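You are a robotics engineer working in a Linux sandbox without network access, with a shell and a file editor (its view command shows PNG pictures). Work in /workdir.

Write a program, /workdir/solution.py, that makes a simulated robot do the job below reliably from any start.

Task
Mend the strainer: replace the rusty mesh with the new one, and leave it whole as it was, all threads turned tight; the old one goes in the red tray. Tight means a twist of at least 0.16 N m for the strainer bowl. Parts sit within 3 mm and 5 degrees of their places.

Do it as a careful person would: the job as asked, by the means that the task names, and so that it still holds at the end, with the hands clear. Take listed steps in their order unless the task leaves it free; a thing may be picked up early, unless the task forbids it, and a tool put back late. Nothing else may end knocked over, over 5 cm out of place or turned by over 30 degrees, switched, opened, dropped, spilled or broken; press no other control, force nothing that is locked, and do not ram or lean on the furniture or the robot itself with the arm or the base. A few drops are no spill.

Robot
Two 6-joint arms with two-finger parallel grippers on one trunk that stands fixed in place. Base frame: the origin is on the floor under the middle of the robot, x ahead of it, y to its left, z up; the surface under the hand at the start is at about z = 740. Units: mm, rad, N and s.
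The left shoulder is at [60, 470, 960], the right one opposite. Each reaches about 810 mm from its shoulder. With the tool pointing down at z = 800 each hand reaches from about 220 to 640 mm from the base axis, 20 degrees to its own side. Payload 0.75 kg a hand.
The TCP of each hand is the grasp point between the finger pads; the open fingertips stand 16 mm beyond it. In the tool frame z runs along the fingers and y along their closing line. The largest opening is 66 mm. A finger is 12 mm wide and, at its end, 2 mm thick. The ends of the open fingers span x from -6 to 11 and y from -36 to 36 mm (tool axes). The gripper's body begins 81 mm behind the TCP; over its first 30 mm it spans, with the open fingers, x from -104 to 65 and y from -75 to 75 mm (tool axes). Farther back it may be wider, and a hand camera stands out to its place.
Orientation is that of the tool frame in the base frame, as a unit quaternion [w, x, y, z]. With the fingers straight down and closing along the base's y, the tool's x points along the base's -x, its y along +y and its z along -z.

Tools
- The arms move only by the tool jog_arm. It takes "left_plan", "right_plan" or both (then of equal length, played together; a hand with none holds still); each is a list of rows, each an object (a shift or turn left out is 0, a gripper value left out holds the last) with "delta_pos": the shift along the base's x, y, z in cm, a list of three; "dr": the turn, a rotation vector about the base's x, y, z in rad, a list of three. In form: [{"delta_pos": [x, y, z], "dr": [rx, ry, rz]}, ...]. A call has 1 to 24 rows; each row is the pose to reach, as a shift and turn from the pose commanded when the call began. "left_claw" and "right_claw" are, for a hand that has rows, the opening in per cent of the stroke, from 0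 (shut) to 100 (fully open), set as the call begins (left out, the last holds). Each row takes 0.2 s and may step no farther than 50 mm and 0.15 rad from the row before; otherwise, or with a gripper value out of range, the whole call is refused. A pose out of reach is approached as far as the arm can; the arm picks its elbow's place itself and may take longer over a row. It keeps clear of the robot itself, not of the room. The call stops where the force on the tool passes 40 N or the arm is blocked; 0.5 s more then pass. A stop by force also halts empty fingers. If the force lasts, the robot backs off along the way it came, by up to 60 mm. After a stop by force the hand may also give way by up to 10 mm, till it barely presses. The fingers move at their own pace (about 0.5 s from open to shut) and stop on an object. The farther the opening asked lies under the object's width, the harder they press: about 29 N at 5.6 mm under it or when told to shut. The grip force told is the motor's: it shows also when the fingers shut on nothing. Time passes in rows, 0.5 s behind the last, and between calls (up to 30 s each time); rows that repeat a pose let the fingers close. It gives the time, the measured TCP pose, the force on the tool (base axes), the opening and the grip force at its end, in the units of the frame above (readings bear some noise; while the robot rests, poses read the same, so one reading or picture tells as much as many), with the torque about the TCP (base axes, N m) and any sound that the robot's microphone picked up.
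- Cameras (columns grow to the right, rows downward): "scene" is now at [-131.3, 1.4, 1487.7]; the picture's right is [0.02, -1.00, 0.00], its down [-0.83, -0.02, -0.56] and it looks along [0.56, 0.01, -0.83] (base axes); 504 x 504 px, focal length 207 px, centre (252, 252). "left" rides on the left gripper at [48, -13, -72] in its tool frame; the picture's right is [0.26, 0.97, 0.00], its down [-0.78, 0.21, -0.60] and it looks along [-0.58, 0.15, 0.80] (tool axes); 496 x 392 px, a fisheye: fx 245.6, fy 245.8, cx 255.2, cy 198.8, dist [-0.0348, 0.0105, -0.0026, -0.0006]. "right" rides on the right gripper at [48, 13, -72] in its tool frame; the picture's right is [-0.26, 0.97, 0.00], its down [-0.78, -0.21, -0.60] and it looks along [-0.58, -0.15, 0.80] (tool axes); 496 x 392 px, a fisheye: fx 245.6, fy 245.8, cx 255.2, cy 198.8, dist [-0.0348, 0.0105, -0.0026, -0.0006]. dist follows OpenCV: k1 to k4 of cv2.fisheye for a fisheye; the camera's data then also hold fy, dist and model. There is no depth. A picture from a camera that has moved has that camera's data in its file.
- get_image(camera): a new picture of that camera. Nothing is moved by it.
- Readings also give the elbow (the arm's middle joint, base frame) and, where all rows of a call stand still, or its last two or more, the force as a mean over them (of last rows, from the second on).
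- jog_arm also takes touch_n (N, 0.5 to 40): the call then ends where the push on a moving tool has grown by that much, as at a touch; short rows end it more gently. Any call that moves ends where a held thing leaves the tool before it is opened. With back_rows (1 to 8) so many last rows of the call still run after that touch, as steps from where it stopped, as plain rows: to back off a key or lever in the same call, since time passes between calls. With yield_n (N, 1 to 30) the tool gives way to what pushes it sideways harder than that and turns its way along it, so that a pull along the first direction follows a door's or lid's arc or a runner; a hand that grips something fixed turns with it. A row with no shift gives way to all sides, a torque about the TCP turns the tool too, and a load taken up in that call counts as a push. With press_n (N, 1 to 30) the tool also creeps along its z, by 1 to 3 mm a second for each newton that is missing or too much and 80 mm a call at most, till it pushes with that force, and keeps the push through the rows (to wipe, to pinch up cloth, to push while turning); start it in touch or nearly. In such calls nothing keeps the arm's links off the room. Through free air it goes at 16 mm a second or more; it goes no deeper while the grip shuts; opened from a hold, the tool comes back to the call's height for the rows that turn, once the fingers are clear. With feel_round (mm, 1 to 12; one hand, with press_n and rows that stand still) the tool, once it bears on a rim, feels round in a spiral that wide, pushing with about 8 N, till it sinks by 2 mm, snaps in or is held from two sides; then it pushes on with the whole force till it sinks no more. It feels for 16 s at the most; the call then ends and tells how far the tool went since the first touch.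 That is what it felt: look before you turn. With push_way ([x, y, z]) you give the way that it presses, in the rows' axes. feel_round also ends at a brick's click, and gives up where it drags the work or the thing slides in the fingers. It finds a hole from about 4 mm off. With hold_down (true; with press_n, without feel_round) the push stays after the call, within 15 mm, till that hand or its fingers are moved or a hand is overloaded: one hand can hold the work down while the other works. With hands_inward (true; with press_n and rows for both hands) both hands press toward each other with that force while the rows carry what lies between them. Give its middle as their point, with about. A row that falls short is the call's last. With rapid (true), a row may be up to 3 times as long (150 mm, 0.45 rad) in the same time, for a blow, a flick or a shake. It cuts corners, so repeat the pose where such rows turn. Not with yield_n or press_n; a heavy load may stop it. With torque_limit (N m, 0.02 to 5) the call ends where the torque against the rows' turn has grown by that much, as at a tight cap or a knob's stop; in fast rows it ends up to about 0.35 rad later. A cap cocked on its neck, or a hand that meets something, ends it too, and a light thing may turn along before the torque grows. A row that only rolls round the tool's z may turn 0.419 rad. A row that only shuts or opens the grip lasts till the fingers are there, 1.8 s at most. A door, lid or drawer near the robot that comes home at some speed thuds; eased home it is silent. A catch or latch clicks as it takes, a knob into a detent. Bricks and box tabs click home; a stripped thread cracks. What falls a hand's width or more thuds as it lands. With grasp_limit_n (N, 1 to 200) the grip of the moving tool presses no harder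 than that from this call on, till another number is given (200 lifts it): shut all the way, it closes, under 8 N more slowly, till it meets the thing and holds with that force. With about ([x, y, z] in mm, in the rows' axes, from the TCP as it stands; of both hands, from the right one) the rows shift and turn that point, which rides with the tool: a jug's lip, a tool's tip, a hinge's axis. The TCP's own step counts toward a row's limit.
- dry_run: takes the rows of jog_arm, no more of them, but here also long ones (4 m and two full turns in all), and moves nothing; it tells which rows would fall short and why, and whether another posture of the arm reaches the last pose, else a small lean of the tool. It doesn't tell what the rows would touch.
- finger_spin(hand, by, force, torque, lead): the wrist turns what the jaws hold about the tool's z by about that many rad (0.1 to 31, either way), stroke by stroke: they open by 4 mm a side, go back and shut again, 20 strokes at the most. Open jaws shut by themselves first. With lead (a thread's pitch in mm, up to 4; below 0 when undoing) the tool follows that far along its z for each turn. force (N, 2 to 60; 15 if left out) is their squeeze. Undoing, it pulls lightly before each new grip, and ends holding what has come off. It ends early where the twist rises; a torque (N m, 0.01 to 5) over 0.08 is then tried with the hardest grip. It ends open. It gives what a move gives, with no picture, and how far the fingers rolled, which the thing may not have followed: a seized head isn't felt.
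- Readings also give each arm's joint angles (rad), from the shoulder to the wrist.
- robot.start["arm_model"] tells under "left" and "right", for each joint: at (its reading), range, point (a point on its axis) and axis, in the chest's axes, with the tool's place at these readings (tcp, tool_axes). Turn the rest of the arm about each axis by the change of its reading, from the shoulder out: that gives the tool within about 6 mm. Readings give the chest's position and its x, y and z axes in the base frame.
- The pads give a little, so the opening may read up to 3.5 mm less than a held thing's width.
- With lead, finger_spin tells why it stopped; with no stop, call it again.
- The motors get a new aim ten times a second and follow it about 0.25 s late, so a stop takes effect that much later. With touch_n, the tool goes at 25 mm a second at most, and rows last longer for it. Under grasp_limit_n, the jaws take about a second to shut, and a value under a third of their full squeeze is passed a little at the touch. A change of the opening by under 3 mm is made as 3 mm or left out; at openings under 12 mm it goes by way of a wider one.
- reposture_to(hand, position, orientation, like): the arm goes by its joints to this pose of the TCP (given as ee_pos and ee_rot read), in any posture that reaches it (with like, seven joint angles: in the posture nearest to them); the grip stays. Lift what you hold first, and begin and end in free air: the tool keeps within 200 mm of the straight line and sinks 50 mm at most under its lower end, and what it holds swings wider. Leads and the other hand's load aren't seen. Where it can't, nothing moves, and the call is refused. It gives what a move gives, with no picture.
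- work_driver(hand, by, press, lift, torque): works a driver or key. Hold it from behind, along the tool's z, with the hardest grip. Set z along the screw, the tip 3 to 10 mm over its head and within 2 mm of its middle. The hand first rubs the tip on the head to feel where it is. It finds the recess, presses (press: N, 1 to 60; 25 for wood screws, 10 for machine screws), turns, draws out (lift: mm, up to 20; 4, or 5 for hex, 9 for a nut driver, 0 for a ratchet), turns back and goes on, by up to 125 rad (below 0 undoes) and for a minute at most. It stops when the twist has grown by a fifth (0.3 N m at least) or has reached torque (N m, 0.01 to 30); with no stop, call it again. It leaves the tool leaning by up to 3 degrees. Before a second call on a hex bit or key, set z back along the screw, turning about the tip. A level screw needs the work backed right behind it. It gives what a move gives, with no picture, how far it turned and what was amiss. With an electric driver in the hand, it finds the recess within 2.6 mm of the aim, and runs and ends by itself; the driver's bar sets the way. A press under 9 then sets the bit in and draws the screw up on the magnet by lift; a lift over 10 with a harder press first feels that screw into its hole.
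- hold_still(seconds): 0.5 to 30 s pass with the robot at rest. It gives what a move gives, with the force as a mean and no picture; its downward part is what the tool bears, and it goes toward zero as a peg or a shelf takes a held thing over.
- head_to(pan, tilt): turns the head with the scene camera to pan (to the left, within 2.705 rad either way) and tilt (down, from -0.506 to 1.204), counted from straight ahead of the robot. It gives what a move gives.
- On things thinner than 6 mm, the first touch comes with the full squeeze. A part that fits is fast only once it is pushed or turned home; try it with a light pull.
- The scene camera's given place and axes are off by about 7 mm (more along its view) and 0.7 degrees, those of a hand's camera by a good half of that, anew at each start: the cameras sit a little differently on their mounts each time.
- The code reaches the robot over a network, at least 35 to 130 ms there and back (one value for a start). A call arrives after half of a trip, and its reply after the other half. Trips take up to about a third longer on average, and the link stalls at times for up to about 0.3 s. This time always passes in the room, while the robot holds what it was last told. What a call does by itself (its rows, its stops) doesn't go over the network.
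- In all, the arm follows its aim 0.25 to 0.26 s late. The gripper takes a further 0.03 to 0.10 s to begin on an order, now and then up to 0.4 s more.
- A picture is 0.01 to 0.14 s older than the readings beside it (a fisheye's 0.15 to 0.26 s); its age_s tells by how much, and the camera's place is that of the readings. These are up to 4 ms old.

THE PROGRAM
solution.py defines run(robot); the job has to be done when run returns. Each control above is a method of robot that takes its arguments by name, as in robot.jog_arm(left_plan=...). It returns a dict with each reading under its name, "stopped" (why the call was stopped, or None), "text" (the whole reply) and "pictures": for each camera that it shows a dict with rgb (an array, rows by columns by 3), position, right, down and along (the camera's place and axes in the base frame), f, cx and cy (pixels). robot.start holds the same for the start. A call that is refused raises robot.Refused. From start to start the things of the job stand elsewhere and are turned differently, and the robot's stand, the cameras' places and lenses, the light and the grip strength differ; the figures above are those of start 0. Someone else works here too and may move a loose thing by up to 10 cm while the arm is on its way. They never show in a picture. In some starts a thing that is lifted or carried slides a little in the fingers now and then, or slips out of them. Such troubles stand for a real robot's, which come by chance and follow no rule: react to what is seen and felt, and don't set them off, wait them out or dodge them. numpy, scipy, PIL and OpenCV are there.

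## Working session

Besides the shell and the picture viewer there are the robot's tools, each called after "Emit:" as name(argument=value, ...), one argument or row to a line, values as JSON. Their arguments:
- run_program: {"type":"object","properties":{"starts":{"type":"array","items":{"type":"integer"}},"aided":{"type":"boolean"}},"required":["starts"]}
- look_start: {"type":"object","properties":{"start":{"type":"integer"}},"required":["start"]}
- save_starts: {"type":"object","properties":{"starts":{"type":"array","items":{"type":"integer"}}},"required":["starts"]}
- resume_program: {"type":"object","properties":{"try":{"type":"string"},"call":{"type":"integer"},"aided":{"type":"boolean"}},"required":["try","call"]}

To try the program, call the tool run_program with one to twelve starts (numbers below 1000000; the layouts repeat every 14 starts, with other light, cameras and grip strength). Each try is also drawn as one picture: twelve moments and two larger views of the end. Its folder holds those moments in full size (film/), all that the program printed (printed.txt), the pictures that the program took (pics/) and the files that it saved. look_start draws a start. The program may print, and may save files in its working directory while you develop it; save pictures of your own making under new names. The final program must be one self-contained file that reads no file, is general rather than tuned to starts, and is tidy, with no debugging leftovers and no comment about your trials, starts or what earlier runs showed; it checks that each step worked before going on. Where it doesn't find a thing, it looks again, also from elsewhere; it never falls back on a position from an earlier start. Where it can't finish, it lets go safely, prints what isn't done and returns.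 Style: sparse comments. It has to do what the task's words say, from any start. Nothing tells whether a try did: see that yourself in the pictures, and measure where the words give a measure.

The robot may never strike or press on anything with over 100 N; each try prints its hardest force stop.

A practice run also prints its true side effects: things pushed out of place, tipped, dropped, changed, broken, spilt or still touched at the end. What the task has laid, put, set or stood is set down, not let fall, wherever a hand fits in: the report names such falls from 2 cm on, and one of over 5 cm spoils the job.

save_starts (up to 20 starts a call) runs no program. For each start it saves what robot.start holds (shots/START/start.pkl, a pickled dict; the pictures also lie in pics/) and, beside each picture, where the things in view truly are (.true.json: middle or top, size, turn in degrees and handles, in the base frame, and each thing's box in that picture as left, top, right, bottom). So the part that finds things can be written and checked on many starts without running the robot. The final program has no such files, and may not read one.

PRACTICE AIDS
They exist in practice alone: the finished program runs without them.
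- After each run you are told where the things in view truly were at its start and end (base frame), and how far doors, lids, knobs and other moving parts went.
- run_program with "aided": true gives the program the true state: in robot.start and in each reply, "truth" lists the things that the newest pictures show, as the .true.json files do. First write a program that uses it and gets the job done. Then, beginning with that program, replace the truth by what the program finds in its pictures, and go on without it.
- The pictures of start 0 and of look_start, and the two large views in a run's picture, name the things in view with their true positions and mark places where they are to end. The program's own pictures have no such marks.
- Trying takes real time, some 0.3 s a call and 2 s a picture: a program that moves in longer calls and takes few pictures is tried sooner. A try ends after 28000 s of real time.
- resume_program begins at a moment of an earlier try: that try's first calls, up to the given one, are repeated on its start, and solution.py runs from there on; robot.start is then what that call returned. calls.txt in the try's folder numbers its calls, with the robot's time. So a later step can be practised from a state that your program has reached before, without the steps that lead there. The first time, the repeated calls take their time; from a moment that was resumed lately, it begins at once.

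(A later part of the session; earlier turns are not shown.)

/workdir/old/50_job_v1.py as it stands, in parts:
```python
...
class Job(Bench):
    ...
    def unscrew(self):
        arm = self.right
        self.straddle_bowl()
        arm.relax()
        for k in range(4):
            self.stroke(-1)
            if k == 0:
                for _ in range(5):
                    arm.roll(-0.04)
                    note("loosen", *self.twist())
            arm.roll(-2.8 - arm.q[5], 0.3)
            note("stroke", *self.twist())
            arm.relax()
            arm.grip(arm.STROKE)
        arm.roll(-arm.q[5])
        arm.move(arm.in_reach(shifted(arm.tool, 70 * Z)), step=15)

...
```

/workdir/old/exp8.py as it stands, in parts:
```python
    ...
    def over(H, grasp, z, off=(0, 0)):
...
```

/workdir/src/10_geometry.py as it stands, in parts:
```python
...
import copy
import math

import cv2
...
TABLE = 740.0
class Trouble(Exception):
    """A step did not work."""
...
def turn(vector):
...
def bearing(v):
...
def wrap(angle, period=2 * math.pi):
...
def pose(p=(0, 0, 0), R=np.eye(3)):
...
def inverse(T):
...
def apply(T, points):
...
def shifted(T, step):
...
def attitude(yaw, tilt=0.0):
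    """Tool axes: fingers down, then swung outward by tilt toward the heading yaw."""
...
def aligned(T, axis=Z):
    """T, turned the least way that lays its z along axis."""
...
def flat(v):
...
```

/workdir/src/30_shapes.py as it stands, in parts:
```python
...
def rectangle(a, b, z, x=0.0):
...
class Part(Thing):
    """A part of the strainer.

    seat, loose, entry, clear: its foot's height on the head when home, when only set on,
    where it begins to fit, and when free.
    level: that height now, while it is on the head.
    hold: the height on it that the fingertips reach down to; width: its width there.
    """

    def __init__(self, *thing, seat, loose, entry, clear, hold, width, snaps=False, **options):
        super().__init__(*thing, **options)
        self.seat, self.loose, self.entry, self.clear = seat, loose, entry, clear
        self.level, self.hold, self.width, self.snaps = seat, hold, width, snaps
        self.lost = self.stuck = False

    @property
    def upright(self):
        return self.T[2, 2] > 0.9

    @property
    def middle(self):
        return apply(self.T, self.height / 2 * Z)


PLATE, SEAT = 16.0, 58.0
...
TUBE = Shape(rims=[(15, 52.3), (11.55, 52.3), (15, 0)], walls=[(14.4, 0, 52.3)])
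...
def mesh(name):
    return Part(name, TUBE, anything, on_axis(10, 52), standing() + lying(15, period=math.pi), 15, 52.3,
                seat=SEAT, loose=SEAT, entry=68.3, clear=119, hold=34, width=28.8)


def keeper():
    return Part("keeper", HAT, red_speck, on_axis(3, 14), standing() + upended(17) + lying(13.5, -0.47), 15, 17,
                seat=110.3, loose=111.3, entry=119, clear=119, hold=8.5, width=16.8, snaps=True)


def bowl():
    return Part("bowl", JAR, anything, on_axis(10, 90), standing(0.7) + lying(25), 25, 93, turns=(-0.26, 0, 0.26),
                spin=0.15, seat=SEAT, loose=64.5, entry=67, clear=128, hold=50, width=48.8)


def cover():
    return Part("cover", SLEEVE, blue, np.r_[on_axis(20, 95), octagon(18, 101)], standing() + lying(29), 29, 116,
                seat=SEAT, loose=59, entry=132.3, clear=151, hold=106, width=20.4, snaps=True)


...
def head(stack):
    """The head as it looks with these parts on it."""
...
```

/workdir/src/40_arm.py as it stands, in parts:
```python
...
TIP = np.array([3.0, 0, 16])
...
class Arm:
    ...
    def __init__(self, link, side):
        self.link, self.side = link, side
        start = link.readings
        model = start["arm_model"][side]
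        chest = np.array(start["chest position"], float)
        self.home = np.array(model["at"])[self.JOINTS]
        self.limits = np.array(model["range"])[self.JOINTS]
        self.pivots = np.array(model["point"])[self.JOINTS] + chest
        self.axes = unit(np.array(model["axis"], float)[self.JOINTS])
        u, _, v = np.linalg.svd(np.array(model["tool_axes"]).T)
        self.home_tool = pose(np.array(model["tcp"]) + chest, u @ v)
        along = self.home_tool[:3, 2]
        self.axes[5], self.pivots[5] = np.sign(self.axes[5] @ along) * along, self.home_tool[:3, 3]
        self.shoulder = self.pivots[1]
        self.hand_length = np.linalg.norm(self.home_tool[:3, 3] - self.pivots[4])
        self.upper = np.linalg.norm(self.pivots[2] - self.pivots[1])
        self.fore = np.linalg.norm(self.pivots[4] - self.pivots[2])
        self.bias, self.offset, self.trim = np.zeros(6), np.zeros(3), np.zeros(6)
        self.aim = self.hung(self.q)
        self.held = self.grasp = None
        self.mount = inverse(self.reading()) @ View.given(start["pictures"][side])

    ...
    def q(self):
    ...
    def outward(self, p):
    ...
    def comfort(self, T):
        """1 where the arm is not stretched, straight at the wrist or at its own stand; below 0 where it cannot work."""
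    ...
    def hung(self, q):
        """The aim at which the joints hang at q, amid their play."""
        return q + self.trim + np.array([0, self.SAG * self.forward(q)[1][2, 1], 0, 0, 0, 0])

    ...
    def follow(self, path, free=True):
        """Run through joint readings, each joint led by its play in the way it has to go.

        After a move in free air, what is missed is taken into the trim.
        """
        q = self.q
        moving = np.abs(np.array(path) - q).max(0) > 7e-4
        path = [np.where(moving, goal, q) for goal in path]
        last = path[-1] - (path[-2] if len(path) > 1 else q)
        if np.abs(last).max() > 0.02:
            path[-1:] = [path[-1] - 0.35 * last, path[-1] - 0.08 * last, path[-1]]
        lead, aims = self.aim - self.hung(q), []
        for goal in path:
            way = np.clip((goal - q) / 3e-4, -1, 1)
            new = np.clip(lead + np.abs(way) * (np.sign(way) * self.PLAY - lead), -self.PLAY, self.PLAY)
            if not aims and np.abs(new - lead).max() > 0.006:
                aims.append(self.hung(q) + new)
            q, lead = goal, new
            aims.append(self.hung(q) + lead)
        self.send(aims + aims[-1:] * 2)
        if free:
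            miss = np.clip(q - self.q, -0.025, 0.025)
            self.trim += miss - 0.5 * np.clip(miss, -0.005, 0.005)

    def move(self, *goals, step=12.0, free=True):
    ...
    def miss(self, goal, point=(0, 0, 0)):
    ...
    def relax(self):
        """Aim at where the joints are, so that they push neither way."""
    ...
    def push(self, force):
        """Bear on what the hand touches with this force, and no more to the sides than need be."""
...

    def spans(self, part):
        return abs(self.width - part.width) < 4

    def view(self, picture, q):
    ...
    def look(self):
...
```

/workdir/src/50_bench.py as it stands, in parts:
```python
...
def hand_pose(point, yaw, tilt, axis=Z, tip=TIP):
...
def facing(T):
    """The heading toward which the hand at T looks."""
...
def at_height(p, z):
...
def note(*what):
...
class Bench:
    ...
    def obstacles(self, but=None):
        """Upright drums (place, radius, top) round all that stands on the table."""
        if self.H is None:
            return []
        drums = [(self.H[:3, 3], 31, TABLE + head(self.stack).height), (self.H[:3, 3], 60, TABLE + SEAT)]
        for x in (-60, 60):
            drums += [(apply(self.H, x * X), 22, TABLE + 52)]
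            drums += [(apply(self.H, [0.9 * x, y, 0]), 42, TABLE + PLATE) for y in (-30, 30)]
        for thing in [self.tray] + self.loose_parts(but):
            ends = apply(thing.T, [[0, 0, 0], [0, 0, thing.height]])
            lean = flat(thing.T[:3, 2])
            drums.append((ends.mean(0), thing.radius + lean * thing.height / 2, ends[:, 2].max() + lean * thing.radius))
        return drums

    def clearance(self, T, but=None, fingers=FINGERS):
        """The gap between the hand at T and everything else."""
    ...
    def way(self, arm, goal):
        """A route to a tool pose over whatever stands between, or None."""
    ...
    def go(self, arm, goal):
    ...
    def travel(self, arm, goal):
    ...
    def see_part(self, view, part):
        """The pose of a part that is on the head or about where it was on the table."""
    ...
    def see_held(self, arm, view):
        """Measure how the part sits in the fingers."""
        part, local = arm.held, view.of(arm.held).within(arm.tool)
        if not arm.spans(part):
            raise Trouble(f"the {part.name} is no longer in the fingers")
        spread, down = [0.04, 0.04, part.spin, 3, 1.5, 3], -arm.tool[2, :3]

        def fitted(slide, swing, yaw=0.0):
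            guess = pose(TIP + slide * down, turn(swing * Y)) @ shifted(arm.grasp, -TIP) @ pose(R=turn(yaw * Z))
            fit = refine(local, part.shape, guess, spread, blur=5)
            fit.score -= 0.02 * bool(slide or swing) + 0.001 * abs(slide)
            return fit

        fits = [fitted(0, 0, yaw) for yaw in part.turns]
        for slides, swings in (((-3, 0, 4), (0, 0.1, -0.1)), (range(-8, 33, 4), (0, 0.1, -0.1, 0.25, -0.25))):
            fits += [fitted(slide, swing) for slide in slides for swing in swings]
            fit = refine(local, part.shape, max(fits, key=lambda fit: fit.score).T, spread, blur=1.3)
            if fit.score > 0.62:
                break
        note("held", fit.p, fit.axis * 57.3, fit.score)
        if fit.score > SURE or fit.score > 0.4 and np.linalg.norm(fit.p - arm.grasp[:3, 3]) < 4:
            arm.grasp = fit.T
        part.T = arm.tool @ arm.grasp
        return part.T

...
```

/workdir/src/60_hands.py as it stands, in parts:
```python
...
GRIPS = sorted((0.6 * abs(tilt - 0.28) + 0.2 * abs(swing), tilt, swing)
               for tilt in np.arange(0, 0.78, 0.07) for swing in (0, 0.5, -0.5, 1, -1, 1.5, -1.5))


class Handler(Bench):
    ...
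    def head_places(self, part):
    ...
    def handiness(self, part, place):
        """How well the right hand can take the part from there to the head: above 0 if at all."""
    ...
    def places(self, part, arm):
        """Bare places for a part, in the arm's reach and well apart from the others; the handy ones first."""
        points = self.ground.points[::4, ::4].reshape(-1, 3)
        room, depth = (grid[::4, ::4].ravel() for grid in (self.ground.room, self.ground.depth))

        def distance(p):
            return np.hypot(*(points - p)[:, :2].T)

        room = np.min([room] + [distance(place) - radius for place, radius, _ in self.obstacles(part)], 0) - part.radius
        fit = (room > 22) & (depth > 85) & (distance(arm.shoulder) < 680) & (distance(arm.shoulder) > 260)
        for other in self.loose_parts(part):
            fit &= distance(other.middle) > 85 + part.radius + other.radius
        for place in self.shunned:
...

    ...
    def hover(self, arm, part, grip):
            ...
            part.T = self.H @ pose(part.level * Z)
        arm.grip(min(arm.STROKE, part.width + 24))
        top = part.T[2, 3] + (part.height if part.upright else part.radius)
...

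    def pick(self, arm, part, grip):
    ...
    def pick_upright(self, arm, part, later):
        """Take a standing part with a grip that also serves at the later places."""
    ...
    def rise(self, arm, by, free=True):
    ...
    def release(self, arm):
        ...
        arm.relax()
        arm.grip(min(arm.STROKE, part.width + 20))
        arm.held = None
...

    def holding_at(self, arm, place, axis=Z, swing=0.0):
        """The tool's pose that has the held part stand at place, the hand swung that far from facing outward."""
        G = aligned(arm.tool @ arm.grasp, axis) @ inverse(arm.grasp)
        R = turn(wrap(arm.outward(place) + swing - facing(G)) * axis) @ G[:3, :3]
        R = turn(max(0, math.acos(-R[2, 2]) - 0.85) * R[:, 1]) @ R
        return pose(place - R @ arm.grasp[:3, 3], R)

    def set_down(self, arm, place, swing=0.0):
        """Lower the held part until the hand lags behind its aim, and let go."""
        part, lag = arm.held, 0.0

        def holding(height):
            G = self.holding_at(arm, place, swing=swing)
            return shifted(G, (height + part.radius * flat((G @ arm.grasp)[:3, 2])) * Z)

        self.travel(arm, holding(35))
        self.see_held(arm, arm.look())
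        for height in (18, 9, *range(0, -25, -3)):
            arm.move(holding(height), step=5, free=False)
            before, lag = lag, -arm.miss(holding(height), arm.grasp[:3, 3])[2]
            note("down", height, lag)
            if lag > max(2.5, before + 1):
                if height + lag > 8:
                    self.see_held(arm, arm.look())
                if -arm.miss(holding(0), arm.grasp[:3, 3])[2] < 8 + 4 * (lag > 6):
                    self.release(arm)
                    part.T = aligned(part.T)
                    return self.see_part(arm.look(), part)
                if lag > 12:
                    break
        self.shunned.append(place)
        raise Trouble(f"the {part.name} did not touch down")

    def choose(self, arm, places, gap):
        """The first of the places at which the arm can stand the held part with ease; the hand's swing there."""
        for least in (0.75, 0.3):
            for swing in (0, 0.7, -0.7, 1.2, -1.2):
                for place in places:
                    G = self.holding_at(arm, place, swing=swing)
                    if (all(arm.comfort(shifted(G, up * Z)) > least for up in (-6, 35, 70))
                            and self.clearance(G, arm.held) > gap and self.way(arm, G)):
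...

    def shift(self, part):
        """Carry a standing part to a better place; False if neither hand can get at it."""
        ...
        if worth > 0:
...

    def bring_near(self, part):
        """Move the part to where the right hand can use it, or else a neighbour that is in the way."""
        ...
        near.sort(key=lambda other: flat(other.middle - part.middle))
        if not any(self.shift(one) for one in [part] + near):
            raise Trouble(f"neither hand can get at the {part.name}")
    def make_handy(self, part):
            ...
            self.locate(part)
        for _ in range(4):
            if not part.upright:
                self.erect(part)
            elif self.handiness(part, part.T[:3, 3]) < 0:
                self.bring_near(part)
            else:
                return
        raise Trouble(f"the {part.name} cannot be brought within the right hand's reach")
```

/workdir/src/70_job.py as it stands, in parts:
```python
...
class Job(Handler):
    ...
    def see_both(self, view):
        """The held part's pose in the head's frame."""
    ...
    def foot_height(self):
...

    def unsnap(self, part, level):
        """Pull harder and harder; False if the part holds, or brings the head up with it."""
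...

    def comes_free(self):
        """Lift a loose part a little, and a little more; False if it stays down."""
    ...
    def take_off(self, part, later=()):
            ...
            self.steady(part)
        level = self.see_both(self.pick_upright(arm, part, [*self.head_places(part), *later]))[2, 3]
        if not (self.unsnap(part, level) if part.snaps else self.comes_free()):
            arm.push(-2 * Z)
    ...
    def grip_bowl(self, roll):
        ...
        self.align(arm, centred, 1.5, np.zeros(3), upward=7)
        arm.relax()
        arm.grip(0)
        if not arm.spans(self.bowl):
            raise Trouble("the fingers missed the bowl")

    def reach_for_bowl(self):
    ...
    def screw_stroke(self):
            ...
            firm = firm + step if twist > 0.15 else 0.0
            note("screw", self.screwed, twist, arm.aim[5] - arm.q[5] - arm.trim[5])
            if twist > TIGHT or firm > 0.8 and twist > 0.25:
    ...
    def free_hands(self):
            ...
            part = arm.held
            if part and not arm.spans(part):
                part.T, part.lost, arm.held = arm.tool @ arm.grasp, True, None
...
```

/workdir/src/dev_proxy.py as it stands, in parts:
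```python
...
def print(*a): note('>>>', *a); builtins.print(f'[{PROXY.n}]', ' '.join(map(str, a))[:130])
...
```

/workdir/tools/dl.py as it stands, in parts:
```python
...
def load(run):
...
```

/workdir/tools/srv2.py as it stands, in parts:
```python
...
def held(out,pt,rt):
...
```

View /tmp/m.png

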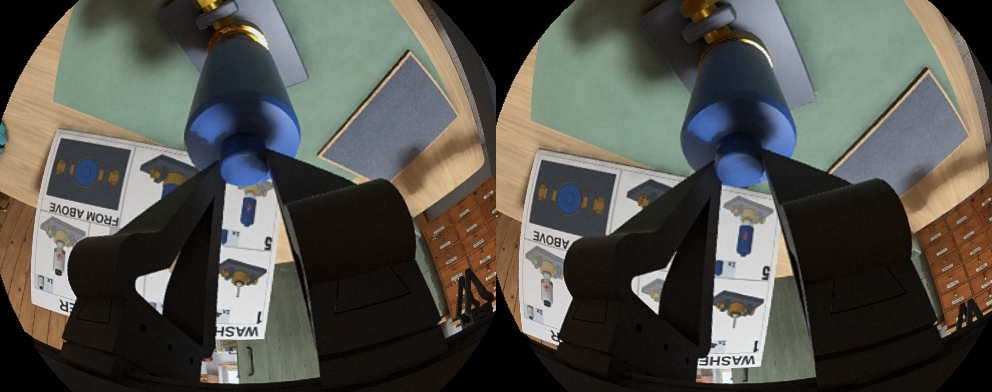

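```bash
cd /workdir && python3 - <<'EOF'
import pickle,glob,numpy as np
for r in ('031_start104','031_start119','033_start144','033_start145','032_start113'):
    f=sorted(glob.glob(f'runs/{r}/ck_*.pkl'),key=lambda f:int(f.split('_')[-1][:-4]))
    print(r,*[np.round(pickle.load(open(x,'rb'))['arms']['right']['trim']*1e3).astype(int) for x in (f[5],f[9],f[-1])])
def sub(path, old, new, n=1):
    s=open(path).read(); assert s.count(old)==n, (path, old, s.count(old))
    open(path,'w').write(s.replace(old,new))
A='src/40_arm.py'; B='src/50_bench.py'; Hh='src/60_hands.py'; J='src/70_job.py'; Sh='src/30_shapes.py'
sub(A,'self.bias, self.offset, self.trim = np.zeros(6), np.zeros(3), np.zeros(6)','self.bias, self.offset = np.zeros(6), np.zeros(3)')
sub(A,'return q + self.trim + np.array','return q + np.array')
sub(A,'what is missed is taken into the trim.','what is missed corrects the aim.')
sub(A,'self.trim += miss - 0.5 * np.clip(miss, -0.005, 0.005)','self.aim = self.aim - miss + 0.5 * np.clip(miss, -0.005, 0.005)')
sub(A,'self.held = self.grasp = None','self.held = self.grasp = self.span = None')
sub(A,'''    def spans(self, part):
        return abs(self.width - part.width) < 4
''','''    def close_on(self, span):
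        """Shut the fingers; True if they meet something that wide."""
        self.relax()
        self.grip(0)
        self.span = span
        note("gripped", self.width)
        return self.holds

    @property
    def holds(self):
        return abs(self.width - self.span) < 4
''')
sub(B,'if not arm.spans(part):','if not arm.holds:')
sub(J,'if part and not arm.spans(part):','if part and not arm.holds:')
sub(J,'''        arm.relax()
        arm.grip(0)
        if not arm.spans(self.bowl):''','''        if not arm.close_on(self.bowl.width):''')
sub(J,', arm.aim[5] - arm.q[5] - arm.trim[5])',')')
sub(Hh,'''        arm.relax()
        arm.grip(0)
        note("gripped", arm.width)
        if not arm.spans(part):
''','''        if not arm.close_on(part.span):
            part.lost = part not in self.stack
''')
sub(Hh,'arm.grip(min(arm.STROKE, part.width + 24))','arm.grip(part.span + 24)')
sub(Hh,'arm.grip(min(arm.STROKE, part.width + 20))','arm.grip(arm.span + 20)')
# parts
sub(Sh,'''    hold: the height on it that the fingertips reach down to; width: its width there.
''','''    hold: the height on it that the fingertips reach down to; width: its width there.
    waist: the height and width at which it is taken when it has fallen over.
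''')
sub(Sh,'hold, width, snaps=False, **options):','hold, width, waist, snaps=False, **options):')
sub(Sh,'self.level, self.hold, self.width, self.snaps = seat, hold, width, snaps','self.level, self.hold, self.width, self.waist, self.snaps = seat, hold, width, waist, snaps\n        self.lying_pitch = math.acos(self.rests[-1][2, 2])')
sub(Sh,'''    @property
    def middle(self):''','''    @property
    def span(self):
        return self.width if self.upright else self.waist[1]

    @property
    def middle(self):''')
sub(Sh,'hold=34, width=28.8)','hold=34, width=28.8, waist=(38, 28.8))')
sub(Sh,'hold=8.5, width=16.8, snaps','hold=8.5, width=16.8, waist=(2, 29), snaps')
sub(Sh,'hold=50, width=48.8)','hold=50, width=48.8, waist=(54, 48.8))')
sub(Sh,'hold=106, width=20.4, snaps','hold=106, width=20.4, waist=(111, 20.4), snaps')
# obstacles
sub(B,'''        drums = [(self.H[:3, 3], 31, TABLE + head(self.stack).height), (self.H[:3, 3], 60, TABLE + SEAT)]
        for x in (-60, 60):
            drums += [(apply(self.H, x * X), 22, TABLE + 52)]
            drums += [(apply(self.H, [0.9 * x, y, 0]), 42, TABLE + PLATE) for y in (-30, 30)]
''','''        drums = [(self.H[:3, 3], 31, TABLE + head(self.stack).height), (self.H[:3, 3], 60, TABLE + PLATE)]
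        for x, y, radius, top in ((54, 30, 42, PLATE), (46, 11, 13, 52), (63, 0, 17, 52)):
            drums += [(place, radius, TABLE + top) for place in apply(self.H, rectangle(x, y, 0))]
''')
s=open(Hh).read()
i=s.index('    def holding_at('); j=s.index('    def shift(self, part):')
s=s[:i]+'''    def holding_at(self, arm, place, axis=Z, swing=0.0):
        """The tool's pose that has the held part's foot at place, the hand swung that far from facing outward.

        The part stands along axis, or as nearly so as the hand can tilt; where that is too little, it lies.
        """
        yaw, tilt = arm.outward(place) + swing, math.acos(-arm.grasp[2, 2])
        if tilt < STEEPEST + 0.08:
            G = aligned(arm.tool @ arm.grasp, axis) @ inverse(arm.grasp)
            R = turn(wrap(yaw - facing(G)) * axis) @ G[:3, :3]
        else:
            R = attitude(yaw, min(STEEPEST, tilt - arm.held.lying_pitch * self.lays(arm)))
        return pose(place - R @ arm.grasp[:3, 3], R)

    def lays(self, arm):
        """Whether the held part is too far from upright in the fingers to be stood up."""
        return arm.held is not None and math.acos(-arm.grasp[2, 2]) > arm.held.lying_pitch - 0.3

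    def resting_at(self, arm, place, swing):
        """The tool's pose that has the held part's middle over place and its lowest point as high."""
        G = self.holding_at(arm, place, swing=swing)
        axis = (G @ arm.grasp)[:3, 2]
        lowest = min(z * axis[2] - r * flat(axis) for r, z in arm.held.shape.rims)
        return shifted(G, -at_height(axis * arm.held.height / 2, lowest))

    def set_down(self, arm, place, swing):
        """Lower the held part until the hand lags behind its aim, and let go."""
        part, lag = arm.held, 0.0

        def holding(height):
            return self.resting_at(arm, place + height * Z, swing)

        self.travel(arm, holding(35))
        self.see_held(arm, arm.look())
        for height in (18, 9, *range(0, -25, -3)):
            arm.move(holding(height), step=5, free=False)
            before, lag = lag, -arm.miss(holding(height), arm.grasp[:3, 3])[2]
            note("down", height, lag)
            if lag > max(2.5, before + 1):
                if height + lag > 8:
                    self.see_held(arm, arm.look())
                if -arm.miss(holding(0), arm.grasp[:3, 3])[2] < 8 + 4 * (lag > 6):
                    laid = self.lays(arm)
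                    self.release(arm)
                    if not laid:
                        part.T = pose(place) @ pose(R=aligned(part.T)[:3, :3])
                    return self.see_part(arm.look(), part)
                if lag > 12:
                    break
        self.shunned.append(place)
        raise Trouble(f"the {part.name} did not touch down")

    def choose(self, arm, places, gap):
        """The first of the places at which the arm can set the held part down with ease; the hand's swing there."""
        swings = (0, 0.7, -0.7, 1.2, -1.2)[::-1 if self.lays(arm) else 1]
        for least, swing, place in itertools.product((0.75, 0.3), swings, places):
            G = self.resting_at(arm, place, swing)
            if (all(arm.comfort(shifted(G, up * Z)) > least for up in (-6, 35, 70))
                    and self.clearance(G, arm.held) > gap and self.way(arm, shifted(G, -20 * Z))):
                note("park", place, swing, least, self.lays(arm))
                return place, swing
        raise Trouble(f"there is no room to put the {arm.held.name} down")

    def park(self, arm):
        """Set the held part down on a bare place."""
        self.set_down(arm, *self.choose(arm, self.places(arm.held, arm), 12))

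    def erect(self, part):
        """Take a fallen part with the hand leaning over its top, and stand it up; False if no hand can get at it.

        A part that points the wrong way is first taken from straight above and laid down another way round.
        """
        def grip(T, lean, roll):
            along = T[:3, 2] if flat(T[:3, 2]) > 0.5 else T[:3, 0]
            return hand_pose(apply(T, part.waist[0] * Z), bearing(along) + roll, -lean, tip=TIP - 7 * Z)

        ways = [part.T]
        if part.shape is TUBE:
            ways += [part.T @ pose(part.height * Z, turn(math.pi * X))]
        elif part.T[2, 2] < -0.9:
            ways += [part.T @ pose(R=turn(k * math.pi / 4 * Z)) for k in range(1, 8)]
        options = []
        for T, arm, (lean, roll) in itertools.product(ways, self.arms, ((0.62, 0), (0, 0), (0, math.pi))):
            G = grip(T, lean, roll)
            worth = min(arm.comfort(G), arm.comfort(shifted(G, 45 * Z)), self.clearance(G, part) / 10)
            if worth > 0.1 and self.way(arm, G):
                options.append((worth + lean - 0.05 * abs(wrap(facing(G) - arm.outward(part.middle))), arm, T, lean, roll))
        if options:
            worth, arm, part.T, lean, roll = max(options, key=lambda option: option[0])
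            note("erect", part.name, arm.side, worth, lean, roll)
            self.pick(arm, part, lambda T: grip(T, lean, roll))
            self.rise(arm, 40)
            self.park(arm)
        return bool(options)

'''+s[j:]
open(Hh,'w').write(s)
sub(Hh,'''swing in (0, 0.5, -0.5, 1, -1, 1.5, -1.5))
''','''swing in (0, 0.5, -0.5, 1, -1, 1.5, -1.5))
STEEPEST = 0.78
''')
sub(Hh,'''        room = np.min([room] + [distance(place) - radius for place, radius, _ in self.obstacles(part)], 0) - part.radius
''','''        room = np.min([room] + [distance(place) - radius for place, radius, _ in self.obstacles(part)], 0)
        room -= max(part.radius, part.height / 2 * self.lays(arm))
''')
sub(Hh,'for one in [part] + near):','for one in [part] * int(part.upright) + near):')
sub(Hh,'''        for _ in range(4):
            if not part.upright:
                self.erect(part)
            elif self.handiness(part, part.T[:3, 3]) < 0:
                self.bring_near(part)
            else:
                return
''','''        for _ in range(5):
            if part.upright and self.handiness(part, part.T[:3, 3]) >= 0:
                return
            if part.upright or not self.erect(part):
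                self.bring_near(part)
''')
sub('src/10_geometry.py','import math\n','import itertools\nimport math\n')
# unsnap
s=open(J).read(); i=s.index('    def unsnap('); j=s.index('    def comes_free(')
s=s[:i]+'''    def unsnap(self):
        """Pull at a snapped part harder and harder; False if it holds, or brings the head up with it."""
        arm, start = self.right, self.foot_height()
        heavy, give = (21, 5) if self.steadied else (15, 1.5)
        self.link.sounds = ""
        for force in np.arange(3.5, 27, 2.5):
            arm.push(force * Z)
            risen = self.foot_height() - start
            note("pull", force, risen)
            if "pop" in self.link.sounds or force < heavy and risen > 5:
                return True
            if force > heavy and risen > give:
                break
        return False

'''+s[j:]
open(J,'w').write(s)
sub(J,'''        level = self.see_both(self.pick_upright(arm, part, [*self.head_places(part), *later]))[2, 3]
        if not (self.unsnap(part, level) if''','''        self.see_both(self.pick_upright(arm, part, [*self.head_places(part), *later]))
        if not (self.unsnap() if''')
EOF
grep -n "see_both" src/70_job.py | head -3; ./build.sh none
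```

```text
031_start104 [ 1 -4  0  4 -2 -6] [  0 -10   2  -1   0   2] [-1 -5 -6 -1  7 -2]
031_start119 [ 0 -4  0 -1 -4  3] [ 1 -6  0 -3 -3  3] [ 1  0 -9  1  9 -4]
033_start144 [ 1 -2 -4 -2 -1  3] [  2  -4   1   0 -10   0] [-1 -5  0  2 -2 -3]
033_start145 [ 2  0 -5 -5  2  6] [ 2  1  1 -3 -5  6] [-5 -2  1 -1 -2 -9]
032_start113 [ 2 -2 -3  0 -3  0] [ 1 -5  2 -1 -5 -2] [ 3 -4  2 -1 -2  3]
15:    def see_both(self, view):
109:        self.see_both(self.pick_upright(arm, part, [*self.head_places(part), *later]))
117:        self.see_both(arm.look())
```

```bash
cd /workdir && ls && wc -l src/*.py && cat build.sh
```

```text
__pycache__
build.sh
keep
old
pics
runs
sets
shots
solution.py
src
start0
tools
   82 src/10_geometry.py
  454 src/20_vision.py
  130 src/30_shapes.py
  272 src/40_arm.py
  258 src/50_bench.py
  242 src/60_hands.py
  410 src/70_job.py
   61 src/dev_base.py
   80 src/dev_proxy.py
    1 src/none.py
   23 src/x1.py
   16 src/x2.py
   24 src/x3.py
 2053 total
#!/bin/sh
# usage: build.sh [dev files...]
cd /workdir; cat src/[0-9][0-9]_*.py > solution.py
if [ $# -gt 0 ]; then cat src/dev_proxy.py >> solution.py; for f in "$@"; do cat src/$f.py >> solution.py; done; fi
python3 -m py_compile solution.py
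```

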